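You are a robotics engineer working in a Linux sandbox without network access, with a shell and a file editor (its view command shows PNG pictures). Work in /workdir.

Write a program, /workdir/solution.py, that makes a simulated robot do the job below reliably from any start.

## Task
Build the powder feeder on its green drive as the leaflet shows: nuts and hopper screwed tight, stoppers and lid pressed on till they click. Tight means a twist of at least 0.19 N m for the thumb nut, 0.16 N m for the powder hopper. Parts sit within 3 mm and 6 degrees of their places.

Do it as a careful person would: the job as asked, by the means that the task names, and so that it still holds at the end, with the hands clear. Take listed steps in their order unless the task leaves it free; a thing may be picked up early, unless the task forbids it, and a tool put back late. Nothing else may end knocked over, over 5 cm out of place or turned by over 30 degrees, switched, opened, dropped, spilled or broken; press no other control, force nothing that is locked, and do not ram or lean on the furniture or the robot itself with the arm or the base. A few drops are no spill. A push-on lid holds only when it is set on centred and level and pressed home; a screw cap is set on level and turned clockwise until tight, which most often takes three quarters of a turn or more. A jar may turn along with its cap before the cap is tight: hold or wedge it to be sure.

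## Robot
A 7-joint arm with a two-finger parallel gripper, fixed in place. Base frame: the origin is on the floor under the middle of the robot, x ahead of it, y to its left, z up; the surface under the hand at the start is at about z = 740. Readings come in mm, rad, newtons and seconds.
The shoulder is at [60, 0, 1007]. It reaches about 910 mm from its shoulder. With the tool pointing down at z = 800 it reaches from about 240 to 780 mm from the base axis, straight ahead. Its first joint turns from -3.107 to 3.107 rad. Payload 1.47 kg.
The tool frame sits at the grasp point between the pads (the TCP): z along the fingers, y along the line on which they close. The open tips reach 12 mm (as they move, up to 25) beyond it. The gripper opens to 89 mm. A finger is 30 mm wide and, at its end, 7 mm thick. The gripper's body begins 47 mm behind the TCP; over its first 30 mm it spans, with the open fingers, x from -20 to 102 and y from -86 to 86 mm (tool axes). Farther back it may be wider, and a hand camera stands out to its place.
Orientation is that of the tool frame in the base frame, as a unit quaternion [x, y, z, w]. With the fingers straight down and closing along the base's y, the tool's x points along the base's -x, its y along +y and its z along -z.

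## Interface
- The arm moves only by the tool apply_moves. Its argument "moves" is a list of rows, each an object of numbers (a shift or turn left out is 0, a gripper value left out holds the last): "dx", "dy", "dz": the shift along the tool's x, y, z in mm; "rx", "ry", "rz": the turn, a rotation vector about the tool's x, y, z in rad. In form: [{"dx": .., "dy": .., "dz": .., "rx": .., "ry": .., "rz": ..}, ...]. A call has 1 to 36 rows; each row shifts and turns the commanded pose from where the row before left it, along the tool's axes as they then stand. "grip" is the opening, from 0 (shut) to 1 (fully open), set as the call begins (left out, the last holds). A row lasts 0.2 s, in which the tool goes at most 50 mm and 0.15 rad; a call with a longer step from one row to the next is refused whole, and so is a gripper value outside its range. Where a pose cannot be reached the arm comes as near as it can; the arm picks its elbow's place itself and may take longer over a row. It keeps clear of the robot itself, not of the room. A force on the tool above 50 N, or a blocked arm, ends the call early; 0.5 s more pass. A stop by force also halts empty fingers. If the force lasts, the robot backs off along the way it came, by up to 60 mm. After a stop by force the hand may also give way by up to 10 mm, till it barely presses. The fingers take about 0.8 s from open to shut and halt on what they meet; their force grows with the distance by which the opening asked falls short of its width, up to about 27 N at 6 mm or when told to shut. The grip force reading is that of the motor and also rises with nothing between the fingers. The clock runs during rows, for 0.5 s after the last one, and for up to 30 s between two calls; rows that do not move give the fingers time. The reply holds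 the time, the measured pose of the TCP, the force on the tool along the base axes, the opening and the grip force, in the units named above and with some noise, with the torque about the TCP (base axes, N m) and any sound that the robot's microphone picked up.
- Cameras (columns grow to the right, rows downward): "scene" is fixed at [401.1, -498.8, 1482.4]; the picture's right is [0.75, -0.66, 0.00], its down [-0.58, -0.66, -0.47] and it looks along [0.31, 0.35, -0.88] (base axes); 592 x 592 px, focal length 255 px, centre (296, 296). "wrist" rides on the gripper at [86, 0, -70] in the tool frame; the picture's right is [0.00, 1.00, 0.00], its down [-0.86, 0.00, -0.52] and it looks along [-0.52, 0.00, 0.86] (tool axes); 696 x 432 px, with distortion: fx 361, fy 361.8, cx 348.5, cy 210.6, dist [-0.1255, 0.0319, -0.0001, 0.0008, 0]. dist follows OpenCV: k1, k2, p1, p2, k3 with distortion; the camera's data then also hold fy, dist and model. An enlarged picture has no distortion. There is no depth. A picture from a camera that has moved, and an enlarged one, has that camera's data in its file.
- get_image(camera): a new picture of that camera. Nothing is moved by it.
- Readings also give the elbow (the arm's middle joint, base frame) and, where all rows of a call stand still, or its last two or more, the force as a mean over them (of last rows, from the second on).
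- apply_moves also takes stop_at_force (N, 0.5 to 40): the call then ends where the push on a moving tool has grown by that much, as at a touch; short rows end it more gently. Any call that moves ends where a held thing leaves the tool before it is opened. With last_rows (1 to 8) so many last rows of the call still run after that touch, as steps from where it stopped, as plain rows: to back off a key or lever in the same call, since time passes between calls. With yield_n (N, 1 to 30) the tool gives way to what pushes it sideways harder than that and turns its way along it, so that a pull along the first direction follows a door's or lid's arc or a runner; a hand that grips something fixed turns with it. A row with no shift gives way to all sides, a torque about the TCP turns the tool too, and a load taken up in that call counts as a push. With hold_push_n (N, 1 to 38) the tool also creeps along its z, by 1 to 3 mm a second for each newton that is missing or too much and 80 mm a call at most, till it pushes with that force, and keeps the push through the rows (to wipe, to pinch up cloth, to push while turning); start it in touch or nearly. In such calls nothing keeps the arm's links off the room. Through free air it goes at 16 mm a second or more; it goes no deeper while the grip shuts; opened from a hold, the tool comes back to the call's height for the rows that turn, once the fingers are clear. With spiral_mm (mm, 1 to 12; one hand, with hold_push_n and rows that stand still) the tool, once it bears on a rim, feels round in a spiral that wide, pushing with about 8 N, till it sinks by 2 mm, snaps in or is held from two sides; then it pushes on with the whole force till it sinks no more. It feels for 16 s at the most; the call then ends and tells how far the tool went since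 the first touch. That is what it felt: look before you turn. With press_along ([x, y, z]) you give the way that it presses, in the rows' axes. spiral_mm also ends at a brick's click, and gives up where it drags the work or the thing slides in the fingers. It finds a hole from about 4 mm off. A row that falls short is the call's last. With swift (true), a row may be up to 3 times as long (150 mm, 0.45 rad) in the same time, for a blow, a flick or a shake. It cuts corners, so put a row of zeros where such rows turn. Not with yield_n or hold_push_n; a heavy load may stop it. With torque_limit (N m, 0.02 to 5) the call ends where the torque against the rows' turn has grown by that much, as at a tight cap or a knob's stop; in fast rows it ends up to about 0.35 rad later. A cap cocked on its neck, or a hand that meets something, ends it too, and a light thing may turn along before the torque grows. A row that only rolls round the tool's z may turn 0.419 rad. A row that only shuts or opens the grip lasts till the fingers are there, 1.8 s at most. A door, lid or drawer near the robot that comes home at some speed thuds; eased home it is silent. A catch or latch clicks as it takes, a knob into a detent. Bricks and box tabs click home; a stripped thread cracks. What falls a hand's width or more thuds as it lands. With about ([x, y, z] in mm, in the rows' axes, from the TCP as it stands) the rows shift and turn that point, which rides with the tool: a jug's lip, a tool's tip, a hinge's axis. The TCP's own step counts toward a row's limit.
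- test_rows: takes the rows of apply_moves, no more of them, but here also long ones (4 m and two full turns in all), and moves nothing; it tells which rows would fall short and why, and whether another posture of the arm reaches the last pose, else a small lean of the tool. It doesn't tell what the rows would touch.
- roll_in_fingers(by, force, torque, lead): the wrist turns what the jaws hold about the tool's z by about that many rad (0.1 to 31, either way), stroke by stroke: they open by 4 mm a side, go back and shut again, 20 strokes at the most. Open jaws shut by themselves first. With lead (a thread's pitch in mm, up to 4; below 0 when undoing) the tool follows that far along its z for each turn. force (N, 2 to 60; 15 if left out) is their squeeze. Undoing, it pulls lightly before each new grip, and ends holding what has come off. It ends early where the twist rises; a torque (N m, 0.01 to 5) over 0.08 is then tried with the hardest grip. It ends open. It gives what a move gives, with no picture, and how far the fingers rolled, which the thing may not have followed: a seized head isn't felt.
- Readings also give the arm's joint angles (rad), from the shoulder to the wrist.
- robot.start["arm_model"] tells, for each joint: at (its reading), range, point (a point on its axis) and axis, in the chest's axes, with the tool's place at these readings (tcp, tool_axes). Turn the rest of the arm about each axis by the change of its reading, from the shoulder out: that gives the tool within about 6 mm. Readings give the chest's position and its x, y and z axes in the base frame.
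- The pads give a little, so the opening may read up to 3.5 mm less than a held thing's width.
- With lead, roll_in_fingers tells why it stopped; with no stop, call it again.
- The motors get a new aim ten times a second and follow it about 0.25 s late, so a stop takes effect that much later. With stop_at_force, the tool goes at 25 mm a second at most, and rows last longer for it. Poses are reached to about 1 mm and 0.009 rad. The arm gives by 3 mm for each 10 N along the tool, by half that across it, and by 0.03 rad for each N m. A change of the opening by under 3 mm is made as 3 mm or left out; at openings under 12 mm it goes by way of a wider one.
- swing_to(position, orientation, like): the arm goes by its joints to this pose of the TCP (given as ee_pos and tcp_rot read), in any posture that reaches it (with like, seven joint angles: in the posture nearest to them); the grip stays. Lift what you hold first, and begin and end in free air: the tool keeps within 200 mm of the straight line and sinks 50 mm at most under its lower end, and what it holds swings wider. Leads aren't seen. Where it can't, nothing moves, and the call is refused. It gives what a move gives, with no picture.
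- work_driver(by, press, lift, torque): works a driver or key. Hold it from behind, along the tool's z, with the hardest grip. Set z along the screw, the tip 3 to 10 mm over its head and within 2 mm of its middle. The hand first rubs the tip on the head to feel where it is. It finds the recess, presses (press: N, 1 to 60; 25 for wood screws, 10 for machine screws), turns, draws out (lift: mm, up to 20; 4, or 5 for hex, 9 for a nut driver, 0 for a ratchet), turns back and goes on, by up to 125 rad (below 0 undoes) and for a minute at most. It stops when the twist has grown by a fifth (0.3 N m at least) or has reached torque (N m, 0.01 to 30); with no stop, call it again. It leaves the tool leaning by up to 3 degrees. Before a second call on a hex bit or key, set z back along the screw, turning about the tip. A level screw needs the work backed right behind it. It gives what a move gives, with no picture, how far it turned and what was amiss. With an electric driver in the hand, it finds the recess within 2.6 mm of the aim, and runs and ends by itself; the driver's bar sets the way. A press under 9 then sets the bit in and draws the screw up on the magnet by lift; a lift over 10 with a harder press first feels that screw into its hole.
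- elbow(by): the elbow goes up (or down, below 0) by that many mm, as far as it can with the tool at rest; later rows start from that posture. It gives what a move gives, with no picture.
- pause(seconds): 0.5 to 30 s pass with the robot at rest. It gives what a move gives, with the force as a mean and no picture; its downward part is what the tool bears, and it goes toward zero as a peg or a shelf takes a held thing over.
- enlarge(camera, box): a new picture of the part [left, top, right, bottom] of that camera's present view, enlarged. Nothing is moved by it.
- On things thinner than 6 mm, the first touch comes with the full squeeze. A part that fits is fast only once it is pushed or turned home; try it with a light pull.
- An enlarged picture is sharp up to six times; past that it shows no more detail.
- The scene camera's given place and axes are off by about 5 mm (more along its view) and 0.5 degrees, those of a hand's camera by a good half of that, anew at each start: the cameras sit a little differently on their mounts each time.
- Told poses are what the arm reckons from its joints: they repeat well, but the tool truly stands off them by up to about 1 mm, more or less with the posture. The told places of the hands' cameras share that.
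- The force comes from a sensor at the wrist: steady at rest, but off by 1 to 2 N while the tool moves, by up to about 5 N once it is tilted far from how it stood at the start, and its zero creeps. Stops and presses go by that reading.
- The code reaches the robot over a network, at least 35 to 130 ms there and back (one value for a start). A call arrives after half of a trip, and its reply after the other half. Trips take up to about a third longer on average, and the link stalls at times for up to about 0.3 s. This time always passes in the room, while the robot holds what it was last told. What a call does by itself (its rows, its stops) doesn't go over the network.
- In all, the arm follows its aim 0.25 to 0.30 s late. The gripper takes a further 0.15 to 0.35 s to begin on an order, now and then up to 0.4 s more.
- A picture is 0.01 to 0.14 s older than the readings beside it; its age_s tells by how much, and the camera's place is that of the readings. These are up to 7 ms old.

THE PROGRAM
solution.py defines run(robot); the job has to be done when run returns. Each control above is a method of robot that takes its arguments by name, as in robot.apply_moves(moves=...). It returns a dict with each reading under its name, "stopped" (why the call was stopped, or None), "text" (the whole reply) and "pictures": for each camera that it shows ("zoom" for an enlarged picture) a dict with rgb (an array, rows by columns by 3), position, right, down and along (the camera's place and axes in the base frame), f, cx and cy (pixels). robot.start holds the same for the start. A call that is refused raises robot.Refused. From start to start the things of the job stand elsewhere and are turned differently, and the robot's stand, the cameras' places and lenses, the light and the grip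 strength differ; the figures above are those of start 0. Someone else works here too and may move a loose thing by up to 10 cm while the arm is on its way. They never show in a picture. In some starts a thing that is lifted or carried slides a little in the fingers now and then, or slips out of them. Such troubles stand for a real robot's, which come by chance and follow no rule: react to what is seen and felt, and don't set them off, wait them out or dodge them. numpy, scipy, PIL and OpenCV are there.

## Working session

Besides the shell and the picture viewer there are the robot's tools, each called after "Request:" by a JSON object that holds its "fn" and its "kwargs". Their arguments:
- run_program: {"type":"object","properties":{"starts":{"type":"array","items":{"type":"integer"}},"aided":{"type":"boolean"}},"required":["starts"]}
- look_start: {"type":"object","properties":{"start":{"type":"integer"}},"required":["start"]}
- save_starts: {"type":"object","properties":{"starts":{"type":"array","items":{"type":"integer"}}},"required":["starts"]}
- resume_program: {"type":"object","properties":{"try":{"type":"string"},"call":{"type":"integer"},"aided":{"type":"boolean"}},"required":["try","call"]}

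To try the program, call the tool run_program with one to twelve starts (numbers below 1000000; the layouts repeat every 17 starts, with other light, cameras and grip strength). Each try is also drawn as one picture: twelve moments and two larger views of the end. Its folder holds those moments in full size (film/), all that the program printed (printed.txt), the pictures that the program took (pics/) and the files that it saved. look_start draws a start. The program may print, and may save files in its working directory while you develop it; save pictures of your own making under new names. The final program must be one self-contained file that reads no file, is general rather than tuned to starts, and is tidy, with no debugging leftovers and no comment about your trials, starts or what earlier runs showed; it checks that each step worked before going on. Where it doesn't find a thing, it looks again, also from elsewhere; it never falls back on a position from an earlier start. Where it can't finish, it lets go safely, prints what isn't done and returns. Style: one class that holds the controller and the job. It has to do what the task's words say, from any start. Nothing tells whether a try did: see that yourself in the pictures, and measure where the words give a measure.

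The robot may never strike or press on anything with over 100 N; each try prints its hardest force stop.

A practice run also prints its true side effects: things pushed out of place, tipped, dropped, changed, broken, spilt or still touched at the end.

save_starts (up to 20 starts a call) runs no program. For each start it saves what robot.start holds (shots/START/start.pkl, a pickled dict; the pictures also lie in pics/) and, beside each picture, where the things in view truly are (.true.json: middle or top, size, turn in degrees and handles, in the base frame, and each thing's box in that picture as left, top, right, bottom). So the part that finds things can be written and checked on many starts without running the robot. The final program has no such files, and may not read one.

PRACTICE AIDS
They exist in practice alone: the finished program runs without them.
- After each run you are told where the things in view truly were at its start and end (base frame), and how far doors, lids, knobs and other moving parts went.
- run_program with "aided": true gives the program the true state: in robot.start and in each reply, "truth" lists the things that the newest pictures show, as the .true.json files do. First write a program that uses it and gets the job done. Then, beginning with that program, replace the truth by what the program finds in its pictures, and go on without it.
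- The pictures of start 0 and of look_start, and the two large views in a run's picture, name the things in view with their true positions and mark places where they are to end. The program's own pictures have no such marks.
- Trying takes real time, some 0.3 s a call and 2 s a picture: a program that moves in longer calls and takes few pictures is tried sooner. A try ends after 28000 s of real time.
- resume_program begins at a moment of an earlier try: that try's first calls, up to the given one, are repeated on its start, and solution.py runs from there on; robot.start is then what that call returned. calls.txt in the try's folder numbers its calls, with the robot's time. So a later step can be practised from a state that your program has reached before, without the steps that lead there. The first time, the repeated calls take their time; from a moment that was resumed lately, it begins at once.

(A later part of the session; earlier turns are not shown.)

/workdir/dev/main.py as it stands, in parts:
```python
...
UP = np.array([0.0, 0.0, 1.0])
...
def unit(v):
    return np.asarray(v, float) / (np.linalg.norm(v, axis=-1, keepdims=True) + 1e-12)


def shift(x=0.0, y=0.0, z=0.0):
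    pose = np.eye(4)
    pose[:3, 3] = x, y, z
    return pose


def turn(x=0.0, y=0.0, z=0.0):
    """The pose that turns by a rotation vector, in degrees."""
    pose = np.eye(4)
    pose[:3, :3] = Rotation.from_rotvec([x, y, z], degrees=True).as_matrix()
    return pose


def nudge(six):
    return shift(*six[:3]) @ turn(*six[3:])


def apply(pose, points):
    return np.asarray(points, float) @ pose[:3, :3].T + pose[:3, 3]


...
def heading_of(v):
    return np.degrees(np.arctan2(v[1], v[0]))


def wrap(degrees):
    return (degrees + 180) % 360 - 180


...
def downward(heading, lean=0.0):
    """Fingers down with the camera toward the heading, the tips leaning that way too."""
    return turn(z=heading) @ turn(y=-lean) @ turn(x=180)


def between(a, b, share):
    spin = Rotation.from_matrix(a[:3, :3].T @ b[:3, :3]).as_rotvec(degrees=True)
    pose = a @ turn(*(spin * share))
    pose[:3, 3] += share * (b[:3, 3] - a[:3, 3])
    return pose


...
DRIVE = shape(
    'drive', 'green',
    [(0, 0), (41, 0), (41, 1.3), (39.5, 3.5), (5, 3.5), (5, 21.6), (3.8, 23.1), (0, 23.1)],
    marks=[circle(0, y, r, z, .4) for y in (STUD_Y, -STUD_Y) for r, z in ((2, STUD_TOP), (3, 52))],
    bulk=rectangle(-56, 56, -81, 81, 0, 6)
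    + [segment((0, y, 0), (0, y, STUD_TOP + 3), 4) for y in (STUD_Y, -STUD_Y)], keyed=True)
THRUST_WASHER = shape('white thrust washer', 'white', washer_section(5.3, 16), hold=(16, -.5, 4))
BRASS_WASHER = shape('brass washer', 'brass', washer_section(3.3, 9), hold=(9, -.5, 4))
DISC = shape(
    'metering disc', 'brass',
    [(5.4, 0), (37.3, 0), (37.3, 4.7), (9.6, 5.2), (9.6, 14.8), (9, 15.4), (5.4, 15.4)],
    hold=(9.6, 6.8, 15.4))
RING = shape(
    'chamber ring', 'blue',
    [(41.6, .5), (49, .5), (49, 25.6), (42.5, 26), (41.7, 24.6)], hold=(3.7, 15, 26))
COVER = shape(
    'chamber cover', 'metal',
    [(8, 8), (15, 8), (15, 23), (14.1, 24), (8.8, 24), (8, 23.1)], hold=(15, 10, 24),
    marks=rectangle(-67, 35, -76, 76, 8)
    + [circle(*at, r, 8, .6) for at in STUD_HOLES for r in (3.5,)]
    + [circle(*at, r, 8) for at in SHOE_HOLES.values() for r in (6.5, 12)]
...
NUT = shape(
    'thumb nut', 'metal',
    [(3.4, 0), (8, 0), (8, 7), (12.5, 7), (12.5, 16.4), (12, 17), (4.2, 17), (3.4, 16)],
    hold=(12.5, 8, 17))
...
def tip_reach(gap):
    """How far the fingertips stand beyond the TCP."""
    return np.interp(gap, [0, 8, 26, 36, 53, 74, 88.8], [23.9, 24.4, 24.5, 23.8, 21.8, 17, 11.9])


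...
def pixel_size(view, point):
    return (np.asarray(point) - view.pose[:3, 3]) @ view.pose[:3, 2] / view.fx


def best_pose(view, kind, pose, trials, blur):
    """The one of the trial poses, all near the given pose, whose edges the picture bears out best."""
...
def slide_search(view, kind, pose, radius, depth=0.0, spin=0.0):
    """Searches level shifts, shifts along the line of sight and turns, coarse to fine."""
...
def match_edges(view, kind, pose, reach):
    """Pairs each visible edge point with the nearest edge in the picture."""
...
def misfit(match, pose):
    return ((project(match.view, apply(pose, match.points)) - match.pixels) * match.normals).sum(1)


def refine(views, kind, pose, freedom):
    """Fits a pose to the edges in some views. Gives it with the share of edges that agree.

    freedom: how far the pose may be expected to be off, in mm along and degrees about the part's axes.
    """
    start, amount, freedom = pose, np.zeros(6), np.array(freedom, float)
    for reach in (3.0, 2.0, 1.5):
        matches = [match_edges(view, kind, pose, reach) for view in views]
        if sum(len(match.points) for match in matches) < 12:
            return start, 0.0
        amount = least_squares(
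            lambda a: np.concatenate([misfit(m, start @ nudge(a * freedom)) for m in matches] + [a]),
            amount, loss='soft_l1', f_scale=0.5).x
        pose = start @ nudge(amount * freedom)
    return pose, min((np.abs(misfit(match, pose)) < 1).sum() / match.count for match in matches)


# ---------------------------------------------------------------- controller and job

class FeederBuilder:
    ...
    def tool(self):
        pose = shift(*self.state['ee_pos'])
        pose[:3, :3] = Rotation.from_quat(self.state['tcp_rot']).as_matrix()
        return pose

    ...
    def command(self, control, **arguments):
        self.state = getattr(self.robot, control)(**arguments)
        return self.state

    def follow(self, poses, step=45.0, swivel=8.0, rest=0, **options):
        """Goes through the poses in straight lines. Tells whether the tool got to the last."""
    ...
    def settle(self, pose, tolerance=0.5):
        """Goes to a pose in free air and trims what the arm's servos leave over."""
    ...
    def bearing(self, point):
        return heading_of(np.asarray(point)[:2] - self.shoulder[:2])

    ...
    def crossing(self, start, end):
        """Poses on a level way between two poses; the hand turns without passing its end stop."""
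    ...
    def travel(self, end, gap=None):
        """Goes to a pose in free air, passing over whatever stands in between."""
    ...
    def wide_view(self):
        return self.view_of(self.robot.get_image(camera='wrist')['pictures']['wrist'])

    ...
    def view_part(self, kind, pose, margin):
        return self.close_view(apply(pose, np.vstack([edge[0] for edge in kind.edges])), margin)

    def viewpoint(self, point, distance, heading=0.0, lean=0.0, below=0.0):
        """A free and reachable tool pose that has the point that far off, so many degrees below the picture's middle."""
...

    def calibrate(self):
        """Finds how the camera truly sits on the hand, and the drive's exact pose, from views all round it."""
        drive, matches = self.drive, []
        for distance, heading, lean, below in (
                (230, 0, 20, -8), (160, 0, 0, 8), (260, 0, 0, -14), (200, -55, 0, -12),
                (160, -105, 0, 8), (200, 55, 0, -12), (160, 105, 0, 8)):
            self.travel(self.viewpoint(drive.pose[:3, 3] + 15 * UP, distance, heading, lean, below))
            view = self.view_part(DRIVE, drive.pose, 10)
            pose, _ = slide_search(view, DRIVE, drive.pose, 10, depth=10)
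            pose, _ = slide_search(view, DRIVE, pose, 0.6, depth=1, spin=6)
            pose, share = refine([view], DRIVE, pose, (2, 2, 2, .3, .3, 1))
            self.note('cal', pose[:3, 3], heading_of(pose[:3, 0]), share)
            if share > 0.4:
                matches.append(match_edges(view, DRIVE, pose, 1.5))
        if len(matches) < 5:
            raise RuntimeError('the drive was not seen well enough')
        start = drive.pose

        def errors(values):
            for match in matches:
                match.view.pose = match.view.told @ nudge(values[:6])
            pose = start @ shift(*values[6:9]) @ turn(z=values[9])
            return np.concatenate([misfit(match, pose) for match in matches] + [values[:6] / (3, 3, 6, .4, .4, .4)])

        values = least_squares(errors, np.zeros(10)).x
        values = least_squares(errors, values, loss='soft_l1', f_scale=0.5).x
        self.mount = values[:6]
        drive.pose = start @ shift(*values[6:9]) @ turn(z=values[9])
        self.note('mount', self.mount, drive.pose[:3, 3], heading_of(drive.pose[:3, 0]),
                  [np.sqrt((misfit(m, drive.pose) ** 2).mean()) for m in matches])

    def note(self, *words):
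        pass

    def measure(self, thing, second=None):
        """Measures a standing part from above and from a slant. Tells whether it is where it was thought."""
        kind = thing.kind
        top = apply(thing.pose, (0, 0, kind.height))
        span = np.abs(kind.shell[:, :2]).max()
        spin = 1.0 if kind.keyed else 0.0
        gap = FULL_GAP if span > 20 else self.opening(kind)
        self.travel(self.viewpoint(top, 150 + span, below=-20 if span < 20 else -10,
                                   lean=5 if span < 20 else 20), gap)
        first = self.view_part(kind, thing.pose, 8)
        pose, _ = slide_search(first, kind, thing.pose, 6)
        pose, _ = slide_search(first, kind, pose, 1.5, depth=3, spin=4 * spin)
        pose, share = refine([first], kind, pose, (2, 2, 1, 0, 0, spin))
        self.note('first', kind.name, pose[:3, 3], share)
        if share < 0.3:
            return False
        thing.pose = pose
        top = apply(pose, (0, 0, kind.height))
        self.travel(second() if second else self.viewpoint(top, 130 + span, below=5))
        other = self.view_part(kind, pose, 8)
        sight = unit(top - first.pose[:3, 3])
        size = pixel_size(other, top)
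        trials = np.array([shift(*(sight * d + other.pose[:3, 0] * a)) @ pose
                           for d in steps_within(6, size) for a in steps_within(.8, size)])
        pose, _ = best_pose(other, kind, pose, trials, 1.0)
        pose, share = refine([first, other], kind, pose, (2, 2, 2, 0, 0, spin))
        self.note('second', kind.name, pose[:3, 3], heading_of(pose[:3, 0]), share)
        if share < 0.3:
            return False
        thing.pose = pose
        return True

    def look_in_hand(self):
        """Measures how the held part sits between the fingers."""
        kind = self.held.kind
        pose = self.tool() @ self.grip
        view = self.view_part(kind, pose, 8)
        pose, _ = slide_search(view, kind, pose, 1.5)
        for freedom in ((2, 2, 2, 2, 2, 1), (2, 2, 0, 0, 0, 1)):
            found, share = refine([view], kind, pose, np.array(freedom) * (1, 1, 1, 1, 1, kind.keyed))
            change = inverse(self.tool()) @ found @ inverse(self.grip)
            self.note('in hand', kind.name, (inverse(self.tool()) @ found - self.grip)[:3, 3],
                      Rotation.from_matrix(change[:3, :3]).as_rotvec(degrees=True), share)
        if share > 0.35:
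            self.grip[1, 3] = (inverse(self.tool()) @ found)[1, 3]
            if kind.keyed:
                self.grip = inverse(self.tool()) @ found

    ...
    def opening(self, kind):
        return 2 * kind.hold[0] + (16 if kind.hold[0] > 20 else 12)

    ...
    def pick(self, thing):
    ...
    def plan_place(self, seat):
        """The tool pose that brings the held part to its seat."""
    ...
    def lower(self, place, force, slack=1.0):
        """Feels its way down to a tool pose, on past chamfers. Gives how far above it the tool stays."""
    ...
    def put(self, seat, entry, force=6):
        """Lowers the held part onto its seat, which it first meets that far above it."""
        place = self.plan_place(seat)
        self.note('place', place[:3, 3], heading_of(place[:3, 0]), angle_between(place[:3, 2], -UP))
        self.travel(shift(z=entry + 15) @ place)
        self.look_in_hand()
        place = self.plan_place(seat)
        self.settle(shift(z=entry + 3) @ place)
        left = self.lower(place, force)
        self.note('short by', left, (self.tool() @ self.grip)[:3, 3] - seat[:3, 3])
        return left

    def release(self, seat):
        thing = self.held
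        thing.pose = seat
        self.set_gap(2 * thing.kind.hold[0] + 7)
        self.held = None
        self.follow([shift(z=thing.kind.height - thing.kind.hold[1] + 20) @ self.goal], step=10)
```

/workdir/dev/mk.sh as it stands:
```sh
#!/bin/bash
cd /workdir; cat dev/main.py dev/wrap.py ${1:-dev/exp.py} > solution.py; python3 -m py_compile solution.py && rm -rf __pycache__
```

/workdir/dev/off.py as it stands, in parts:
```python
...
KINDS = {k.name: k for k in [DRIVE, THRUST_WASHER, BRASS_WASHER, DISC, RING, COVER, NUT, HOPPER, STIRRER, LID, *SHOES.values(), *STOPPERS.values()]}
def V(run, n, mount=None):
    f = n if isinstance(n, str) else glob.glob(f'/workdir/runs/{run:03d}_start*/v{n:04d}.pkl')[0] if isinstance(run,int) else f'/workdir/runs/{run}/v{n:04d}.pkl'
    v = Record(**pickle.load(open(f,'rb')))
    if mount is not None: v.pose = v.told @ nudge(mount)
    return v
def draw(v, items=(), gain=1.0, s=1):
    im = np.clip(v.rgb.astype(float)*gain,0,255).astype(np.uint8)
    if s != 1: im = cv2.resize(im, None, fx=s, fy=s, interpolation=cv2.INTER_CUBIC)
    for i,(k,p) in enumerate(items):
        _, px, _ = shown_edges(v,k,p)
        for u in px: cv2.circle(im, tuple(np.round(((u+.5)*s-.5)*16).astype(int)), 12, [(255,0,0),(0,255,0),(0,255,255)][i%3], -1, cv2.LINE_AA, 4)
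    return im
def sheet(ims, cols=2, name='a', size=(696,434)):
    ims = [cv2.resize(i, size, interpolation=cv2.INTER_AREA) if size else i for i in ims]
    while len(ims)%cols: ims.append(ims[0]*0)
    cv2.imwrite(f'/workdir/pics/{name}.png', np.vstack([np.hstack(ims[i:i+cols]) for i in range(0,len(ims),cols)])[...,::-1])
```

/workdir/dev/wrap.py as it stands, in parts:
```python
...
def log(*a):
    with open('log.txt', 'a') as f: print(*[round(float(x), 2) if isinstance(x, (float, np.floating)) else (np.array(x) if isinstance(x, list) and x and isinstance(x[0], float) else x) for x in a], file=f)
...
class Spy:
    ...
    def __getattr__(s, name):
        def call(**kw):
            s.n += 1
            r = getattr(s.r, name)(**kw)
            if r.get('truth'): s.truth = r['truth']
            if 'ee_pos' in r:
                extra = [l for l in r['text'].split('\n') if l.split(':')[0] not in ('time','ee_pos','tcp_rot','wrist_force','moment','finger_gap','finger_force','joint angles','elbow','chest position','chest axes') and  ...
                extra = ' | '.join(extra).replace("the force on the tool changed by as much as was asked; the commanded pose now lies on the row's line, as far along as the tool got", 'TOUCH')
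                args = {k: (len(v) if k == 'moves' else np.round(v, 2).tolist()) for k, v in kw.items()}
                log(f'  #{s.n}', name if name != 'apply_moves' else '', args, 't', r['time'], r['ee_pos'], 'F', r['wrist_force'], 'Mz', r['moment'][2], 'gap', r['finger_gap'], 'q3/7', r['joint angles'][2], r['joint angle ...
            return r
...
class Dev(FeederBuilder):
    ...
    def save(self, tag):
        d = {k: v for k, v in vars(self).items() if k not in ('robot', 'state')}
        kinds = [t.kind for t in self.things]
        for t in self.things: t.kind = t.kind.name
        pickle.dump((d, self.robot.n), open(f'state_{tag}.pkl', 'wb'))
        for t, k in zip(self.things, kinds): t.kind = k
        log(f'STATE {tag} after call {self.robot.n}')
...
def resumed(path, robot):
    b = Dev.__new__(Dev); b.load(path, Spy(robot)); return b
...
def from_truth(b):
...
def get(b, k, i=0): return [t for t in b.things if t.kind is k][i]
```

View /workdir/pics/a.png

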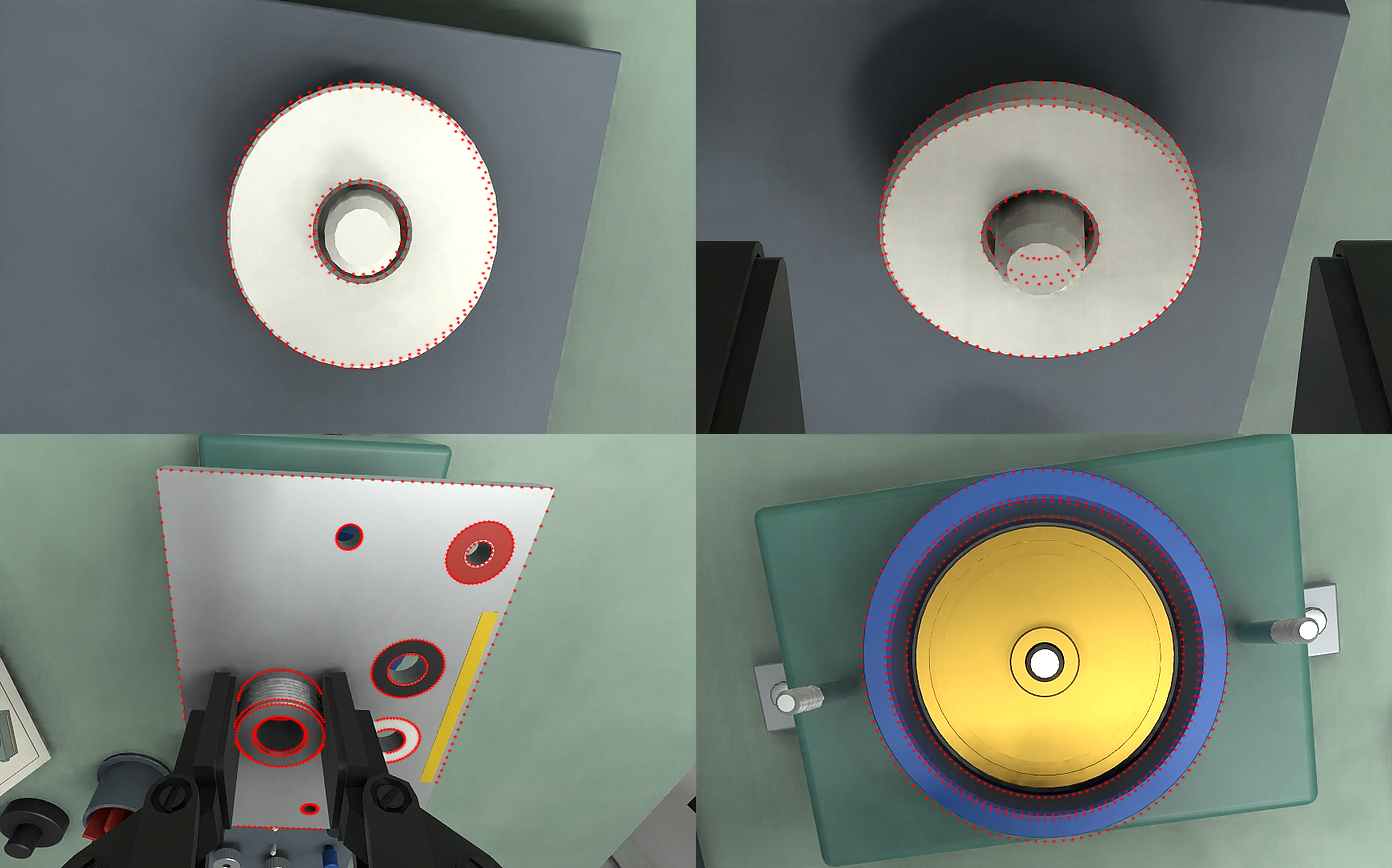

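```bash
cd /workdir && python3 - <<'E'
s=open('dev/main.py').read()
a=s.index("    def calibrate(self):"); b=s.index("    def note(self")
s=s[:a]+'''    def calibrate(self):
        """Finds how the camera truly sits on the hand, and the drive's exact pose, from views all round it."""
        drive, views, poses = self.drive, [], []
        for distance, heading, lean, below in (
                (230, 0, 20, -8), (260, 0, 0, -18), (175, 0, 0, 14), (190, 0, 40, 4), (200, -55, 0, -14),
                (170, -105, 0, 8), (200, 55, 0, -14), (170, 105, 0, 8)):
            self.travel(self.viewpoint(drive.pose[:3, 3] + 15 * UP, distance, heading, lean, below))
            view = self.view_part(DRIVE, drive.pose, 10)
            pose, _ = slide_search(view, DRIVE, drive.pose, 12, depth=10)
            pose, _ = slide_search(view, DRIVE, pose, 0.6, depth=1, spin=0 if views else 8)
            pose, share = refine(view, DRIVE, pose, (2, 2, 2, .3, .3, .3))
            self.note('cal', pose[:3, 3], heading_of(pose[:3, 0]), share)
            if share > 0.4:
                drive.pose = drive.pose if views else shift(*pose[:3, 3]) @ turn(z=heading_of(pose[:3, 0]))
                views.append(view)
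                poses.append(pose)
        if len(views) < 6:
            raise RuntimeError('the drive was not seen well enough')
        start, values = drive.pose, np.zeros(10)

        def errors(values):
            for view in views:
                view.pose = view.told @ nudge(values[:6])
            drive.pose = start @ shift(*values[6:9]) @ turn(z=values[9])
            return np.concatenate([misfit(match, drive.pose) for match in matches]
                                  + [values[:6] / (3, 3, 6, .4, .4, .4)])

        for reach in (1.5, 3.0, 2.0, 1.5):
            matches = [match_edges(view, DRIVE, pose, reach) for view, pose in zip(views, poses)]
            values = least_squares(errors, values, loss='soft_l1', f_scale=0.5).x
            errors(values)
            poses = [drive.pose] * len(views)
        self.mount = values[:6]
        self.note('mount', self.mount, drive.pose[:3, 3], heading_of(drive.pose[:3, 0]),
                  [np.sqrt((misfit(m, drive.pose) ** 2).mean()) for m in matches])

'''+s[b:]
a=s.index("def refine(views"); b=s.index("# ---------------------------------------------------------------- controller and job")
s=s[:a]+'''def refine(view, kind, pose, freedom):
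    """Fits a pose to the edges in a view. Gives it with the share of edges that agree.

    freedom: how far the pose may be expected to be off, in mm along and degrees about the part's axes.
    """
    start, amount, freedom = pose, np.zeros(6), np.array(freedom, float)
    for reach in (3.0, 2.0, 1.5):
        match = match_edges(view, kind, pose, reach)
        if len(match.points) < 12:
            return start, 0.0
        amount = least_squares(lambda a: np.r_[misfit(match, start @ nudge(a * freedom)), a],
                               amount, loss='soft_l1', f_scale=0.5).x
        pose = start @ nudge(amount * freedom)
    return pose, (np.abs(misfit(match, pose)) < 1).sum() / match.count


def meeting_point(eyes, points):
    """The point nearest to the lines of sight from the eyes through the points, and its distance from them."""
    across = [np.eye(3) - np.outer(ray, ray) for ray in unit(np.array(points) - eyes)]
    rows = np.vstack(across + [0.1 * np.eye(3)])
    wanted = np.concatenate([a @ eye for a, eye in zip(across, eyes)] + [0.1 * np.mean(points, axis=0)])
    point = np.linalg.lstsq(rows, wanted, rcond=None)[0]
    return point, np.linalg.norm(rows @ point - wanted)


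'''+s[b:]
s=s.replace("refine([first], kind","refine(first, kind").replace("refine([view], kind","refine(view, kind")
a=s.index("        pose, _ = best_pose(other, kind, pose, trials, 1.0)"); b=s.index("    def look_in_hand(self):")
s=s[:a]+'''        again, _ = best_pose(other, kind, pose, trials, 1.0)
        again, share = refine(other, kind, again, (2, 2, 1, 0, 0, spin))
        peak = (0, 0, kind.height)
        top, miss = meeting_point([first.pose[:3, 3], other.pose[:3, 3]], [top, apply(again, peak)])
        pose = between(pose, again, 0.5)
        pose = shift(*(top - apply(pose, peak))) @ pose
        self.note('second', kind.name, again[:3, 3], pose[:3, 3], heading_of(pose[:3, 0]), share, miss)
        if share < 0.3 or miss > 1.5:
            return False
        thing.pose = pose
        return True

'''+s[b:]
s=s.replace('''        left = self.lower(place, force)
''','''        left = self.lower(place, force)
        if left > 3:
            self.note('blocked', left, (self.tool() @ self.grip)[:3, 3] - seat[:3, 3])
            self.follow([], rest=10, hold_push_n=8, spiral_mm=2.5, press_along=(-self.goal[2, :3]).tolist())
            self.goal = self.tool()
            left = self.lower(place, force)
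''')
open('dev/main.py','w').write(s)
E
cat > dev/exp.py <<'E'
def run(robot):
    b = Dev(Spy(robot))
    from_truth(b)
    b.calibrate(); b.save('cal')
    D = b.drive.pose
    for k, i, seat, entry in [(THRUST_WASHER, 0, D @ shift(z=3.5), 20), (DISC, 0, D @ shift(z=7.5), 16), (RING, 0, D, 14), (COVER, 0, D @ shift(16, 0, 26), 28),
         (BRASS_WASHER, 0, D @ shift(0, 61, 34), 20), (BRASS_WASHER, 1, D @ shift(0, -61, 34), 20)]:
        t = get(b, k, i)
        if not b.pick(t): return
        if b.put(seat, entry) > 3: return
        b.release(seat); b.measure(t); t.pose = seat; b.save(k.name.split()[-1]+str(i))
    t = get(b, NUT)
    b.pick(t); b.save('nut')
E
dev/mk.sh
```

```text
(no output)
```

Request:
{"fn": "run_program", "kwargs": {"starts": [0], "aided": true}}

```text
start 0: the program ran to its end; ended at 266 s after 170 calls; force stops 0; side effects: pf nut0 is still touched; picture: runs/014_start0/film.png
truly, at the start (base frame, mm): white thrust washer middle [712.0, 85.0, 771.0], turned 90.0 degrees; metering disc middle [776.0, -376.0, 748.0], turned 104.0 degrees; chamber ring middle [716.0, -252.0, 753.0], turned 110.0 degrees; chamber cover middle [575.0, -285.0, 752.0], turned -81.0 degrees; brass washer middle [660.0, 80.0, 771.0], turned 90.0 degrees; spreader shoe middle [608.0, 80.0, 760.0], turned 90.0 degrees; suction shoe middle [608.0, 130.0, 760.0], turned 90.0 degrees; stirrer middle [785.0, 120.0, 795.0], turned 90.0 degrees; thumb nut middle [702.0, 187.0, 770.0], turned 90.0 degrees; thumb nut middle [655.0, 199.0, 770.0], turned 98.0 degrees; gas stopper middle [608.0, 180.0, 768.0], turned 90.0 degrees; outlet stopper middle [608.0, 230.0, 768.0], turned 90.0 degrees; powder hopper middle [550.0, -454.0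, 788.0], turned -87.0 degrees; hopper lid middle [891.0, 184.0, 757.0], turned 69.0 degrees
truly, at the end (base frame, mm): chamber ring middle [651.0, -80.0, 793.0], turned 101.0 degrees; chamber cover middle [651.0, -80.0, 818.0], turned -90.0 degrees; brass washer middle [650.0, -19.0, 816.0], turned 77.0 degrees; spreader shoe middle [608.0, 80.0, 760.0], turned 90.0 degrees; suction shoe middle [608.0, 130.0, 760.0], turned 90.0 degrees; stirrer middle [785.0, 120.0, 795.0], turned 90.0 degrees; thumb nut middle [702.0, 187.0, 802.0], turned 90.0 degrees; thumb nut middle [655.0, 199.0, 770.0], turned 98.0 degrees; gas stopper middle [608.0, 180.0, 768.0], turned 90.0 degrees; outlet stopper middle [608.0, 230.0, 768.0], turned 90.0 degrees; powder hopper middle [550.0, -454.0, 788.0], turned -87.0 degrees; hopper lid middle [891.0, 184.0, 757.0], turned 69.0 degrees; feeder leaflet middle [963.0, -111.0, 873.0], turned -86.0 degrees
```

```bash
cd /workdir && dev/lg | grep -v '^ #' | grep -v 'in hand' | cut -c1-200; dev/lg | grep -E 'stopp|TOUCH|spiral' | cut -c1-320
```

```text
cal [647.98 -81.25 773.53] 0.04 0.92
cal [646.12 -80.72 774.27] 0.1 0.82
cal [646.2 -80.74 774.44] 0.13 0.77
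cal [650.16 -81.55 773.76] 0.01 0.89
cal [648.03 -78.15 774.81] 0.07 0.83
cal [650.58 -77.45 774.68] 0.15 0.71
cal [647.57 -83.71 774.76] 0.1 0.8
cal [650.59 -84.41 774.43] 0.03 0.8
mount [ 0.08 -0.4 -6.09 0. -0.14 0.17] [649.71 -80.93 779.59] -0.13 [0.43 0.51 0.76 0.43 0.6 0.55 0.53 0.45]
STATE cal after call 21
first white thrust washer [711.95 83.75 768.49] 0.88
second white thrust washer [712.13 84.05 768.44] [711.9 83.88 768.11] 0.0 0.75 0.2
grasp [711.9 83.88 791.69] 7.32 0.0
place [650.17 -81. 806.78] -22.68 0.16
short by 1.32 [-0.17 0.34 1.32]
first white thrust washer [649.74 -80.92 783.52] 0.73
second white thrust washer [650.21 -80.9 783.49] [649.67 -80.87 782.78] -0.13 0.71 0.1
STATE washer0 after call 43
first metering disc [ 775.08 -377.56 738.25] 0.95
second metering disc [ 774.48 -377.36 738.23] [ 775.05 -377.58 739.93] 0.0 0.84 0.21
grasp [ 771.89 -375.91 775.38] -27.85 24.0
place [646.77 -80.59 822.96] -8.07 24.14
short by 1.44 [ 0.01 -0.06 1.43]
first metering disc [650.16 -81.17 786.3 ] 0.97
second metering disc [649.13 -80.89 786.62] [650.18 -81.11 788.01] -0.13 0.92 0.19
STATE disc0 after call 68
first chamber ring [ 715.17 -253.68 739.46] 0.97
second chamber ring [ 715.21 -253.26 739.28] [ 715.14 -253.47 739.17] 0.0 0.86 0.29
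grasp [ 731.49 -211.23 778.53] -21.16 0.0
place [672.56 -43.47 818.83] -31.34 0.11
short by 0.17 [0.06 0.06 0.28]
first chamber ring [650.26 -81.48 779.2 ] 0.85
second chamber ring [650.15 -81.31 779.15] [650.27 -81.4 779.33] -0.13 0.71 0.11
STATE ring0 after call 92
first chamber cover [ 590.46 -283.57 739.36] 0.88
second chamber cover [ 590.38 -283.41 739.34] [ 590.44 -283.57 739.55] 9.13 0.84 0.04
grasp [ 590.44 -283.57 773.77] -78.14 0.0
place [665.62 -81.34 839.24] -87.16 0.11
short by -0.14 [ 0.61 -0.05 -0.14]
first chamber cover [666.61 -81.11 805.04] 0.89
second chamber cover [666.18 -80.82 804.76] [666.63 -81. 805.4 ] -0.09 0.84 0.17
STATE cover0 after call 113
first brass washer [660. 78.76 769.5 ] 0.78
second brass washer [660.14 78.8 768.76] [659.89 78.75 768.45] 0.0 0.75 0.08
grasp [659.89 78.75 792.4 ] 7.47 0.0
place [649.34 -19.82 837.44] -2.68 0.16
short by 1.16 [-0.03 -0.45 1.15]
first brass washer [649.97 -20.31 814.52] 0.78
second brass washer [650.14 -20.13 813.9 ] [649.87 -20.22 813.55] -0.13 0.68 0.15
STATE washer0 after call 135
first brass washer [659.87 128.87 769.51] 0.76
second brass washer [660.37 129.18 768.76] [659.69 128.92 767.84] 0.0 0.72 0.2
grasp [659.69 128.92 791.8 ] 12.13 0.0
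place [ 649.43 -141.98 837.45] -18.07 0.16
blocked 16.65 [ 0.55 -0.29 16.65]
short by 1.25 [-0.6 0.61 1.25]
first brass washer [ 649.26 -141.83 814.33] 0.75
second brass washer [ 649.4 -141.69 814.09] [ 649.23 -141.74 813.89] -0.13 0.65 0.12
STATE washer1 after call 159
first thumb nut [701.85 185.52 761.64] 0.91
second thumb nut [701.6 185.95 761.27] [701.76 185.74 761.4 ] 0.0 0.63 0.34
grasp [701.76 185.74 793.89] 16.14 0.0
STATE nut after call 170
 #36 {27, 'stop_at_force': 6} [650. -80.8 808.1] F [-0.2 0. 0.8] Mz 0.0 gap 31.6 stopped in row 27: TOUCH
 #37 {4, 'stop_at_force': 6} [650.1 -80.8 808.1] F [-0.1 0. 0.9] Mz 0.0 gap 31.6 stopped in row 4: TOUCH
 #61 {23, 'stop_at_force': 6} [646.9 -80.7 824.4] F [-0.1 0.1 -1.7] Mz -0.01 gap 18.9 stopped in row 23: TOUCH
 #62 {4, 'stop_at_force': 6} [646.9 -80.7 824.4] F [ 0. 0.5 -1.9] Mz -0.04 gap 18.9 stopped in row 4: TOUCH
 #107 {34, 'stop_at_force': 6} [666.2 -81.4 839.1] F [-0.3 -0.2 -1.6] Mz -0.01 gap 28.9 stopped in row 34: TOUCH
 #128 {26, 'stop_at_force': 6} [649.3 -20.3 838.6] F [-0.3 0. 1. ] Mz 0.0 gap 17.6 stopped in row 26: TOUCH
 #129 {4, 'stop_at_force': 6} [649.4 -20.3 838.6] F [-0.1 -0.1 0.8] Mz 0.0 gap 17.6 stopped in row 4: TOUCH
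 #150 {26, 'stop_at_force': 6} [ 650.1 -142.2 854.2] F [-0.3 0.2 0.4] Mz 0.0 gap 17.3 stopped in row 11: TOUCH
 #151 {20, 'stop_at_force': 6} [ 650. -142.2 854.1] F [-0.4 0.2 0.4] Mz 0.0 gap 17.3 stopped in row 5: TOUCH
 #152 {10, 'hold_push_n': 8, 'spiral_mm': 2.5, 'press_along': [-0.0, -0.0, 1.0]} [ 649.1 -141.3 838.7] F [ 0.4 -0.1 0.5] Mz 0.0 gap 17.3 | the tool went since the first touch: [-1.0, 0.7, -15.4] | stopped in row 10: it sank and bears again, or is held from two sides; the commanded pose is now the measured one
 #153 {4, 'stop_at_force': 6} [ 648.9 -141.3 838.7] F [-0.1 0.1 0.8] Mz 0.01 gap 17.3 stopped in row 4: TOUCH
```

```bash
cd /workdir && cat > dev/exp.py <<'E'
def run(robot):
    b = resumed('/workdir/runs/014_start0/state_nut.pkl', robot)
    D = b.drive.pose; seat = D @ shift(0, 61, 38)
    place = b.plan_place(seat)
    b.travel(shift(z=32) @ place); b.look_in_hand(); place = b.plan_place(seat)
    b.settle(shift(z=19) @ place)
    left = b.lower(place, 5); log('left', left)
    b.view_part(NUT, b.tool() @ b.grip, 15); b.save('onstud')
    for i in range(4):
        r = b.command('roll_in_fingers', by=12.0, force=15, torque=0.22, lead=1.0)
        b.goal = b.tool()
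        b.view_part(NUT, b.tool() @ b.grip, 15)
        log('left', b.tool()[2, 3] - place[2, 3], r['moment'])
        if r['stopped']: break
E
dev/mk.sh
```

```text
(no output)
```

Request:
{"fn": "resume_program", "kwargs": {"try": "014_start0", "call": 170}}

```text
start 0: the program ran to its end; ended at 446 s after 14 calls; force stops 0; side effects: none; picture: runs/015_start0/film.png
truly, at the start (base frame, mm): white thrust washer middle [712.0, 85.0, 771.0], turned 90.0 degrees; metering disc middle [776.0, -376.0, 748.0], turned 104.0 degrees; chamber ring middle [716.0, -252.0, 753.0], turned 110.0 degrees; chamber cover middle [575.0, -285.0, 752.0], turned -81.0 degrees; brass washer middle [660.0, 80.0, 771.0], turned 90.0 degrees; spreader shoe middle [608.0, 80.0, 760.0], turned 90.0 degrees; suction shoe middle [608.0, 130.0, 760.0], turned 90.0 degrees; stirrer middle [785.0, 120.0, 795.0], turned 90.0 degrees; thumb nut middle [702.0, 187.0, 770.0], turned 90.0 degrees; thumb nut middle [655.0, 199.0, 770.0], turned 98.0 degrees; gas stopper middle [608.0, 180.0, 768.0], turned 90.0 degrees; outlet stopper middle [608.0, 230.0, 768.0], turned 90.0 degrees; powder hopper middle [550.0, -454.0, 788.0], turned -87.0 degrees; hopper lid middle [891.0, 184.0, 757.0], turned 69.0 degrees
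truly, at the end (base frame, mm): metering disc middle [650.0, -80.0, 796.0], turned 123.0 degrees; chamber cover middle [650.0, -79.0, 822.0], turned -90.0 degrees; brass washer middle [650.0, -18.0, 815.0], turned 77.0 degrees; brass washer middle [650.0, -141.0, 824.0], turned 51.0 degrees; spreader shoe middle [608.0, 80.0, 760.0], turned 90.0 degrees; suction shoe middle [608.0, 130.0, 760.0], turned 90.0 degrees; stirrer middle [785.0, 120.0, 795.0], turned 90.0 degrees; thumb nut middle [650.0, -19.0, 826.0], turned -109.0 degrees; thumb nut middle [655.0, 199.0, 770.0], turned 98.0 degrees; gas stopper middle [608.0, 180.0, 768.0], turned 90.0 degrees; outlet stopper middle [608.0, 230.0, 768.0], turned 90.0 degrees; powder hopper middle [550.0, -454.0, 788.0], turned -87.0 degrees; hopper lid middle [891.0, 184.0, 757.0], turned 69.0 degrees; feeder leaflet middle [963.0, -111.0, 873.0], turned -86.0 degrees
```

```bash
cd /workdir && dev/lg | cut -c1-420; cat > dev/last.py <<'E'
from off import *
import glob, sys, os
run=sys.argv[1]; d=sorted(glob.glob(f'/workdir/runs/{run}*'))[0] if run!='-' else sorted(glob.glob('/workdir/runs/*'))[-1]
ns=sorted(int(f[-8:-4]) for f in glob.glob(d+'/v*.pkl'))
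sel=[int(a) for a in sys.argv[2:]] or ns[-4:]
sel=[ns[a] if a<0 else a for a in sel]
ims=[]
for n in sel:
    v=V(os.path.basename(d),n); im=draw(v,[(KINDS[v.hint[0]],v.hint[1])] if v.hint and not os.environ.get('BARE') else [],float(os.environ.get('GAIN',1.2)))
    cv2.putText(im,str(n),(5,20),0,.7,(255,255,0),2); ims.append(im)
sheet(ims,cols=2 if len(ims)<=4 else 3,size=(696,434) if len(ims)<=4 else (522,326)); print(sel)
E
dev/py dev/last.py -
```

```text
 #171 {19} [650.3 -20. 882.3] F [ 0. 0. -0.3] Mz -0.01 gap 24.3 
in hand thumb nut [-1.13 0.08 1.17] [-0.17 -0.94 -0. ] 0.66
in hand thumb nut [0.31 0.02 0. ] [ 0. -0. -0.] 0.57
 #173 {3} [650. -19.8 868.6] F [0.2 0.2 0. ] Mz -0.01 gap 24.3 
 #174 {22, 'stop_at_force': 5} [649.9 -19.8 856.3] F [0.2 0.2 0.8] Mz -0.02 gap 24.3 stopped in row 17: TOUCH
 #175 {9, 'stop_at_force': 5} [649.9 -19.8 856.3] F [0.3 0.1 0.9] Mz -0.02 gap 24.3 stopped in row 5: TOUCH
left 6.4
STATE onstud after call 176
 #177 roll_in_fingers {'by': 12.0, 'force': 15, 'torque': 0.22, 'lead': 1.0} [650.4 -19.6 855.1] F [0.1 0. 0.2] Mz 0.0 gap 37.5 | fingers rolled: 12.008 | strokes: 5
left 5.2 [0. 0.01 0. ]
 #179 roll_in_fingers {'by': 12.0, 'force': 15, 'torque': 0.22, 'lead': 1.0} [650.1 -20. 854.8] F [0.2 0.2 0.7] Mz 0.0 gap 37.5 | fingers rolled: 12.008 | strokes: 5
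left 4.9 [-0.02 0.04 0. ]
 #181 roll_in_fingers {'by': 12.0, 'force': 15, 'torque': 0.22, 'lead': 1.0} [650.3 -19.3 854.8] F [0. 0.2 0.3] Mz 0.01 gap 37.5 | fingers rolled: 12.008 | strokes: 5
left 4.9 [-0.03 0.01 0.01]
 #183 roll_in_fingers {'by': 12.0, 'force': 15, 'torque': 0.22, 'lead': 1.0} [649.9 -20.3 855. ] F [0.4 0.2 0.5] Mz 0.0 gap 37.5 | fingers rolled: 4.014 | strokes: 4 | stopped: the twist at the wrist rose to the torque asked for
left 5.1 [-0.03 0.07 0. ]
[178, 180, 182, 184]
```

View /workdir/pics/a.png

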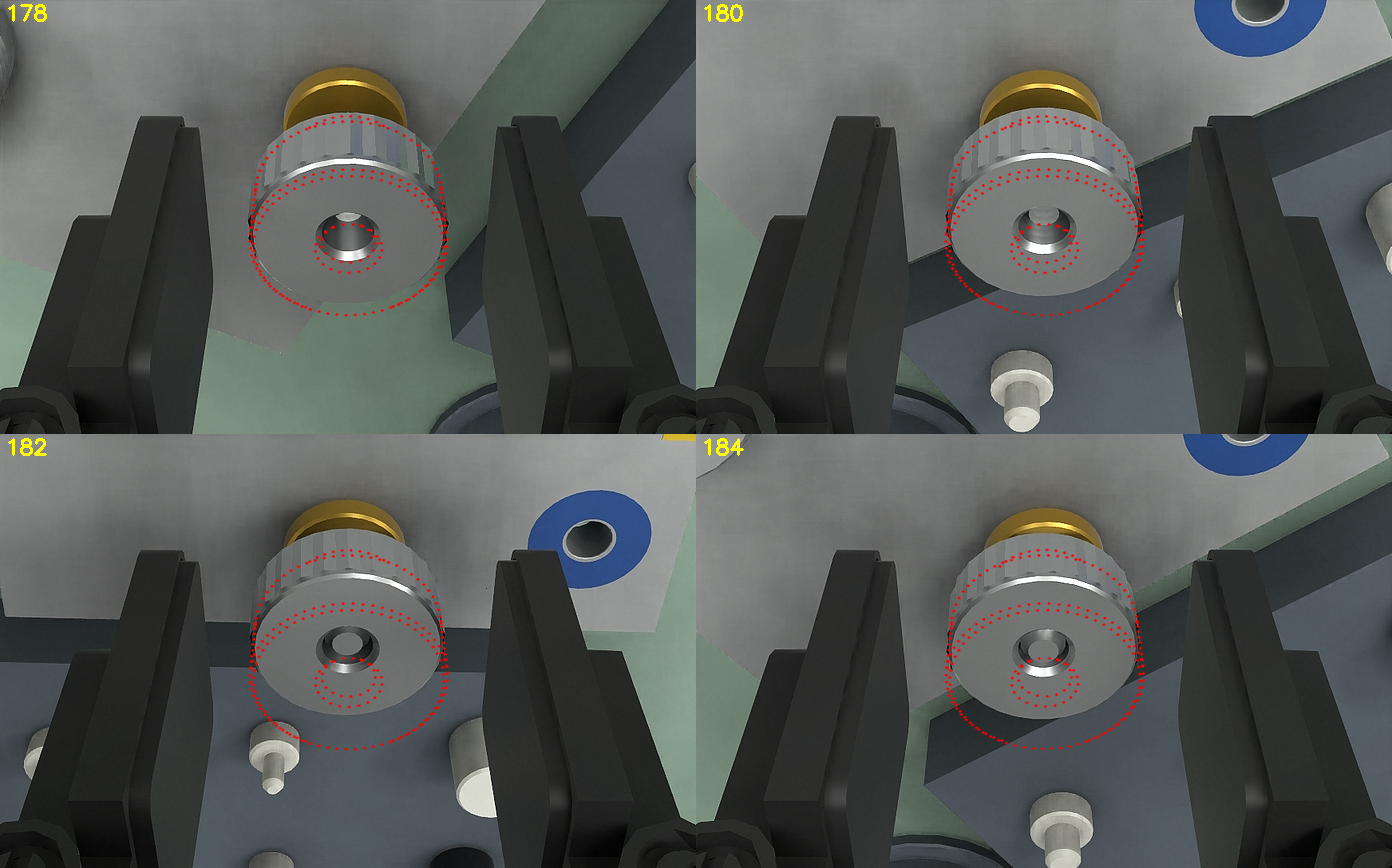

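```bash
cd /workdir && python3 - <<'E'
s=open('dev/main.py').read()
s+='''
    # ------------------------------------------------------------ screwing

    def height_over(self, kind, seat, guess):
        """Measures how far a part stands above its seat, from where the hand is."""
        pose = seat @ shift(z=guess)
        view = self.view_part(kind, pose, 10)
        size = pixel_size(view, pose[:3, 3])
        trials = np.array([shift(*(view.pose[:3, 0] * a + UP * z)) @ pose
                           for z in steps_within(7, size) for a in steps_within(1, size)])
        pose, _ = best_pose(view, kind, pose, trials, 1.0)
        pose, share = refine(view, kind, pose, (.5, .5, 2, 0, 0, 0))
        eye = view.pose[:3, 3]
        peak = (0, 0, kind.height)
        top, miss = meeting_point([eye, apply(seat, (0, 0, 300))], [apply(pose, peak), apply(seat, peak)], 0.001)
        self.note('height', kind.name, (pose - seat)[:3, 3], top - apply(seat, peak), share, miss)
        return top[2] - apply(seat, peak)[2]

    def straddle(self, kind, seat, height):
        """Sets the open fingers upright round a part that stands that high over its seat."""
        pose = (shift(*apply(seat, (0, 0, height + kind.hold[1]))) @ downward(self.bearing(seat[:3, 3]))
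                @ shift(z=-tip_reach(2 * kind.hold[0])))
        if np.linalg.norm((pose - self.tool())[:2, 3]) > 4:
            self.travel(shift(z=kind.height - kind.hold[1] + 15) @ pose, self.opening(kind))
        else:
            self.goal = self.tool()
            self.follow(self.crossing(self.goal, pose), step=5)
        self.settle(pose)

    def roll(self, angle, torque, lead):
        """Turns what stands between the fingers clockwise. Tells whether the twist rose to the torque."""
        self.command('roll_in_fingers', by=float(angle), force=15, torque=torque, lead=lead)
        self.goal = self.tool()
        return 'rose to the torque' in self.state['text']
'''
s=s.replace("def meeting_point(eyes, points):","def meeting_point(eyes, points, trust=0.2):").replace("[0.1 * np.eye(3)]","[trust * np.eye(3)]").replace("[0.1 * np.mean(points, axis=0)]","[trust * np.mean(points, axis=0)]")
open('dev/main.py','w').write(s)
w=open('dev/wrap.py').read()
w=w.replace("""            r = getattr(s.r, name)(**kw)
""","""            t0 = time.time(); r = getattr(s.r, name)(**kw)
            if time.time() - t0 > 8: log('  (real s', time.time() - t0, ')')
""")
w+='''
def truths(b, *names):
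    b.wide_view(); T = b.robot.truth; T = T['things'] if isinstance(T, dict) else T
    for t in T or ():
        if any(n in t['name'] for n in names): log('TRUE', {k: v for k, v in t.items() if k not in ('box',)})
'''
open('dev/wrap.py','w').write(w)
E
cat > dev/exp.py <<'E'
def run(robot):
    b = resumed('/workdir/runs/015_start0/state_onstud.pkl', robot)
    D = b.drive.pose; A = D @ shift(0, 61, 38); B = D @ shift(0, -61, 38)
    t = b.held; h = b.height_over(NUT, A, 6.4); b.held = None; t.pose = A @ shift(z=h)
    for i in range(5):
        if h < 1.2: break
        b.roll(min(h - 0.8, 3) * 2 * np.pi, 0.1, 1.0)
        b.straddle(NUT, A, max(h - 3, .8)); h = b.height_over(NUT, A, max(h - 3, .8))
    t.pose = A @ shift(z=h); b.follow([shift(z=30) @ b.goal]); truths(b, 'nut', 'cover', 'brass w')
    t = get(b, NUT, 1); b.pick(t)
    place = b.plan_place(B)
    b.travel(shift(z=32) @ place); b.look_in_hand(); place = b.plan_place(B)
    b.settle(shift(z=19) @ place)
    left = b.lower(place, 5); log('left', left)
    h = b.height_over(NUT, B, 6.4); b.held = None; t.pose = B
    for i in range(5):
        tight = b.roll(19, 0.24, 1.0)
        b.straddle(NUT, B, max(h - 3, 0)); h = b.height_over(NUT, B, max(h - 3, 0))
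        if tight: break
    b.follow([shift(z=30) @ b.goal]); truths(b, 'nut', 'cover', 'brass w')
    for S in (A, B):
        b.straddle(NUT, S, 0); b.roll(19, 0.24, 1.0); b.straddle(NUT, S, 0); b.height_over(NUT, S, 0)
        b.follow([shift(z=30) @ b.goal])
    b.travel(b.viewpoint(D[:3, 3], 300, lean=15), 88); truths(b, 'nut', 'cover', 'brass w')
    b.save('nuts')
E
dev/mk.sh
```

```text
(no output)
```

Request:
{"fn": "resume_program", "kwargs": {"try": "015_start0", "call": 176, "aided": true}}

```text
start 0: the program crashed; ended at 448 s after 26 calls; force stops 0; side effects: none; picture: runs/016_start0/film.png
truly, at the start (base frame, mm): white thrust washer middle [712.0, 85.0, 771.0], turned 90.0 degrees; metering disc middle [776.0, -376.0, 748.0], turned 104.0 degrees; chamber ring middle [716.0, -252.0, 753.0], turned 110.0 degrees; chamber cover middle [575.0, -285.0, 752.0], turned -81.0 degrees; brass washer middle [660.0, 80.0, 771.0], turned 90.0 degrees; spreader shoe middle [608.0, 80.0, 760.0], turned 90.0 degrees; suction shoe middle [608.0, 130.0, 760.0], turned 90.0 degrees; stirrer middle [785.0, 120.0, 795.0], turned 90.0 degrees; thumb nut middle [702.0, 187.0, 770.0], turned 90.0 degrees; thumb nut middle [655.0, 199.0, 770.0], turned 98.0 degrees; gas stopper middle [608.0, 180.0, 768.0], turned 90.0 degrees; outlet stopper middle [608.0, 230.0, 768.0], turned 90.0 degrees; powder hopper middle [550.0, -454.0, 788.0], turned -87.0 degrees; hopper lid middle [891.0, 184.0, 757.0], turned 69.0 degrees
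truly, at the end (base frame, mm): metering disc middle [650.0, -80.0, 796.0], turned 123.0 degrees; chamber ring middle [651.0, -80.0, 793.0], turned 101.0 degrees; chamber cover middle [651.0, -80.0, 818.0], turned -90.0 degrees; brass washer middle [650.0, -19.0, 816.0], turned 77.0 degrees; brass washer middle [650.0, -140.0, 816.0], turned 52.0 degrees; spreader shoe middle [608.0, 80.0, 760.0], turned 90.0 degrees; suction shoe middle [608.0, 130.0, 760.0], turned 90.0 degrees; stirrer middle [785.0, 120.0, 795.0], turned 90.0 degrees; thumb nut middle [650.0, -19.0, 826.0], turned 103.0 degrees; thumb nut middle [655.0, 199.0, 770.0], turned 98.0 degrees; powder hopper middle [550.0, -454.0, 788.0], turned -87.0 degrees; hopper lid middle [891.0, 184.0, 757.0], turned 69.0 degrees; feeder leaflet middle [963.0, -111.0, 873.0], turned -86.0 degrees
Traceback (most recent call last):
  File "solution.py", line 913, in run
    place = b.plan_place(B)
  File "solution.py", line 752, in plan_place
    for angle in (0,) if self.held.kind.keyed else range(0, 360, 10):
                         ^^^^^^^^^^^^^^
AttributeError: 'NoneType' object has no attribute 'kind'
```

```bash
cd /workdir; dev/lg | grep -vE '^ #[0-9]+ \{' | grep -v 'in hand' | cut -c1-300
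```

```text
height thumb nut [-0.47 -0.06 5.38] [-0. -0.04 5.85] 0.68 0.06
 (real s 69.7 )
 #178 roll_in_fingers {'by': 18.85, 'force': 15, 'torque': 0.1, 'lead': 1.0} [649.3 -19.9 855.1] F [ 0.1 -0.2 0.6] Mz -0.01 gap 37.5 | fingers rolled: 18.85 | strokes: 7
height thumb nut [ 0.34 -0.32 3.03] [-0.02 -0.02 3.49] 0.64 0.04
 (real s 79.15 )
 #185 roll_in_fingers {'by': 16.93, 'force': 15, 'torque': 0.1, 'lead': 1.0} [649.6 -19.9 851.4] F [0. 0. 0.4] Mz 0.0 gap 37.5 | fingers rolled: 15.359 | strokes: 6
height thumb nut [ 0.5 -0.02 0.84] [0.09 0.11 1.24] 0.66 0.2
 (real s 31.14 )
 #192 roll_in_fingers {'by': 2.75, 'force': 15, 'torque': 0.1, 'lead': 1.0} [650.1 -19.6 849.7] F [-0.1 0.1 0.5] Mz 0.0 gap 38.1 | fingers rolled: 2.74 | strokes: 3
height thumb nut [ 0.37 -0.25 0.45] [0.01 0.01 0.9 ] 0.64 0.02
TRUE {'name': 'chamber cover', 'centre': [651.0, -80.0, 818.0], 'size': [152.0, 102.0, 24.0], 'yaw': -90.0, 'tilt': 0, 'foot_top_z': [806.0, 830.0]}
TRUE {'name': 'brass washer', 'centre': [650.0, -19.0, 816.0], 'size': [18.0, 17.0, 4.0], 'yaw': 77.0, 'tilt': 0, 'foot_top_z': [814.0, 818.0]}
TRUE {'name': 'brass washer', 'centre': [650.0, -140.0, 816.0], 'size': [18.0, 17.0, 4.0], 'yaw': 52.0, 'tilt': 0, 'foot_top_z': [814.0, 818.0]}
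TRUE {'name': 'thumb nut', 'centre': [650.0, -19.0, 826.0], 'size': [25.0, 25.0, 17.0], 'yaw': 103.0, 'tilt': 0, 'foot_top_z': [818.0, 835.0]}
TRUE {'name': 'thumb nut', 'centre': [655.0, 199.0, 770.0], 'size': [25.0, 25.0, 17.0], 'yaw': 98.0, 'tilt': 0, 'foot_top_z': [762.0, 779.0]}
first thumb nut [655. 199. 762.] 0.0
```

```bash
cd /workdir && dev/lg | tail -8 | cut -c1-250; dev/py dev/last.py -
```

```text
 #199 {1} [650.7 -17.7 860.9] F [ 0. -0.1 0.3] Mz 0.01 gap 38.1 out of reach, approached as far as the arm can: row 1 (row 1: joint 7 at its end (1 is at the shoulder); short by 19.0 mm and 0.0 rad)
TRUE {'name': 'chamber cover', 'centre': [651.0, -80.0, 818.0], 'size': [152.0, 102.0, 24.0], 'yaw': -90.0, 'tilt': 0, 'foot_top_z': [806.0, 830.0]}
TRUE {'name': 'brass washer', 'centre': [650.0, -19.0, 816.0], 'size': [18.0, 17.0, 4.0], 'yaw': 77.0, 'tilt': 0, 'foot_top_z': [814.0, 818.0]}
TRUE {'name': 'brass washer', 'centre': [650.0, -140.0, 816.0], 'size': [18.0, 17.0, 4.0], 'yaw': 52.0, 'tilt': 0, 'foot_top_z': [814.0, 818.0]}
TRUE {'name': 'thumb nut', 'centre': [650.0, -19.0, 826.0], 'size': [25.0, 25.0, 17.0], 'yaw': 103.0, 'tilt': 0, 'foot_top_z': [818.0, 835.0]}
TRUE {'name': 'thumb nut', 'centre': [655.0, 199.0, 770.0], 'size': [25.0, 25.0, 17.0], 'yaw': 98.0, 'tilt': 0, 'foot_top_z': [762.0, 779.0]}
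 #201 {23, 'grip': 0.42} [650.7 -16.3 875.3] F [0. 0.2 0.6] Mz 0.0 gap 38.1 out of reach, approached as far as the arm can: row 2 (row 2: joint 7 at its end (1 is at the shoulder); short by 11.0 mm and 0.122 rad)
first thumb nut [655. 199. 762.] 0.0
[191, 198, 200, 202]
```

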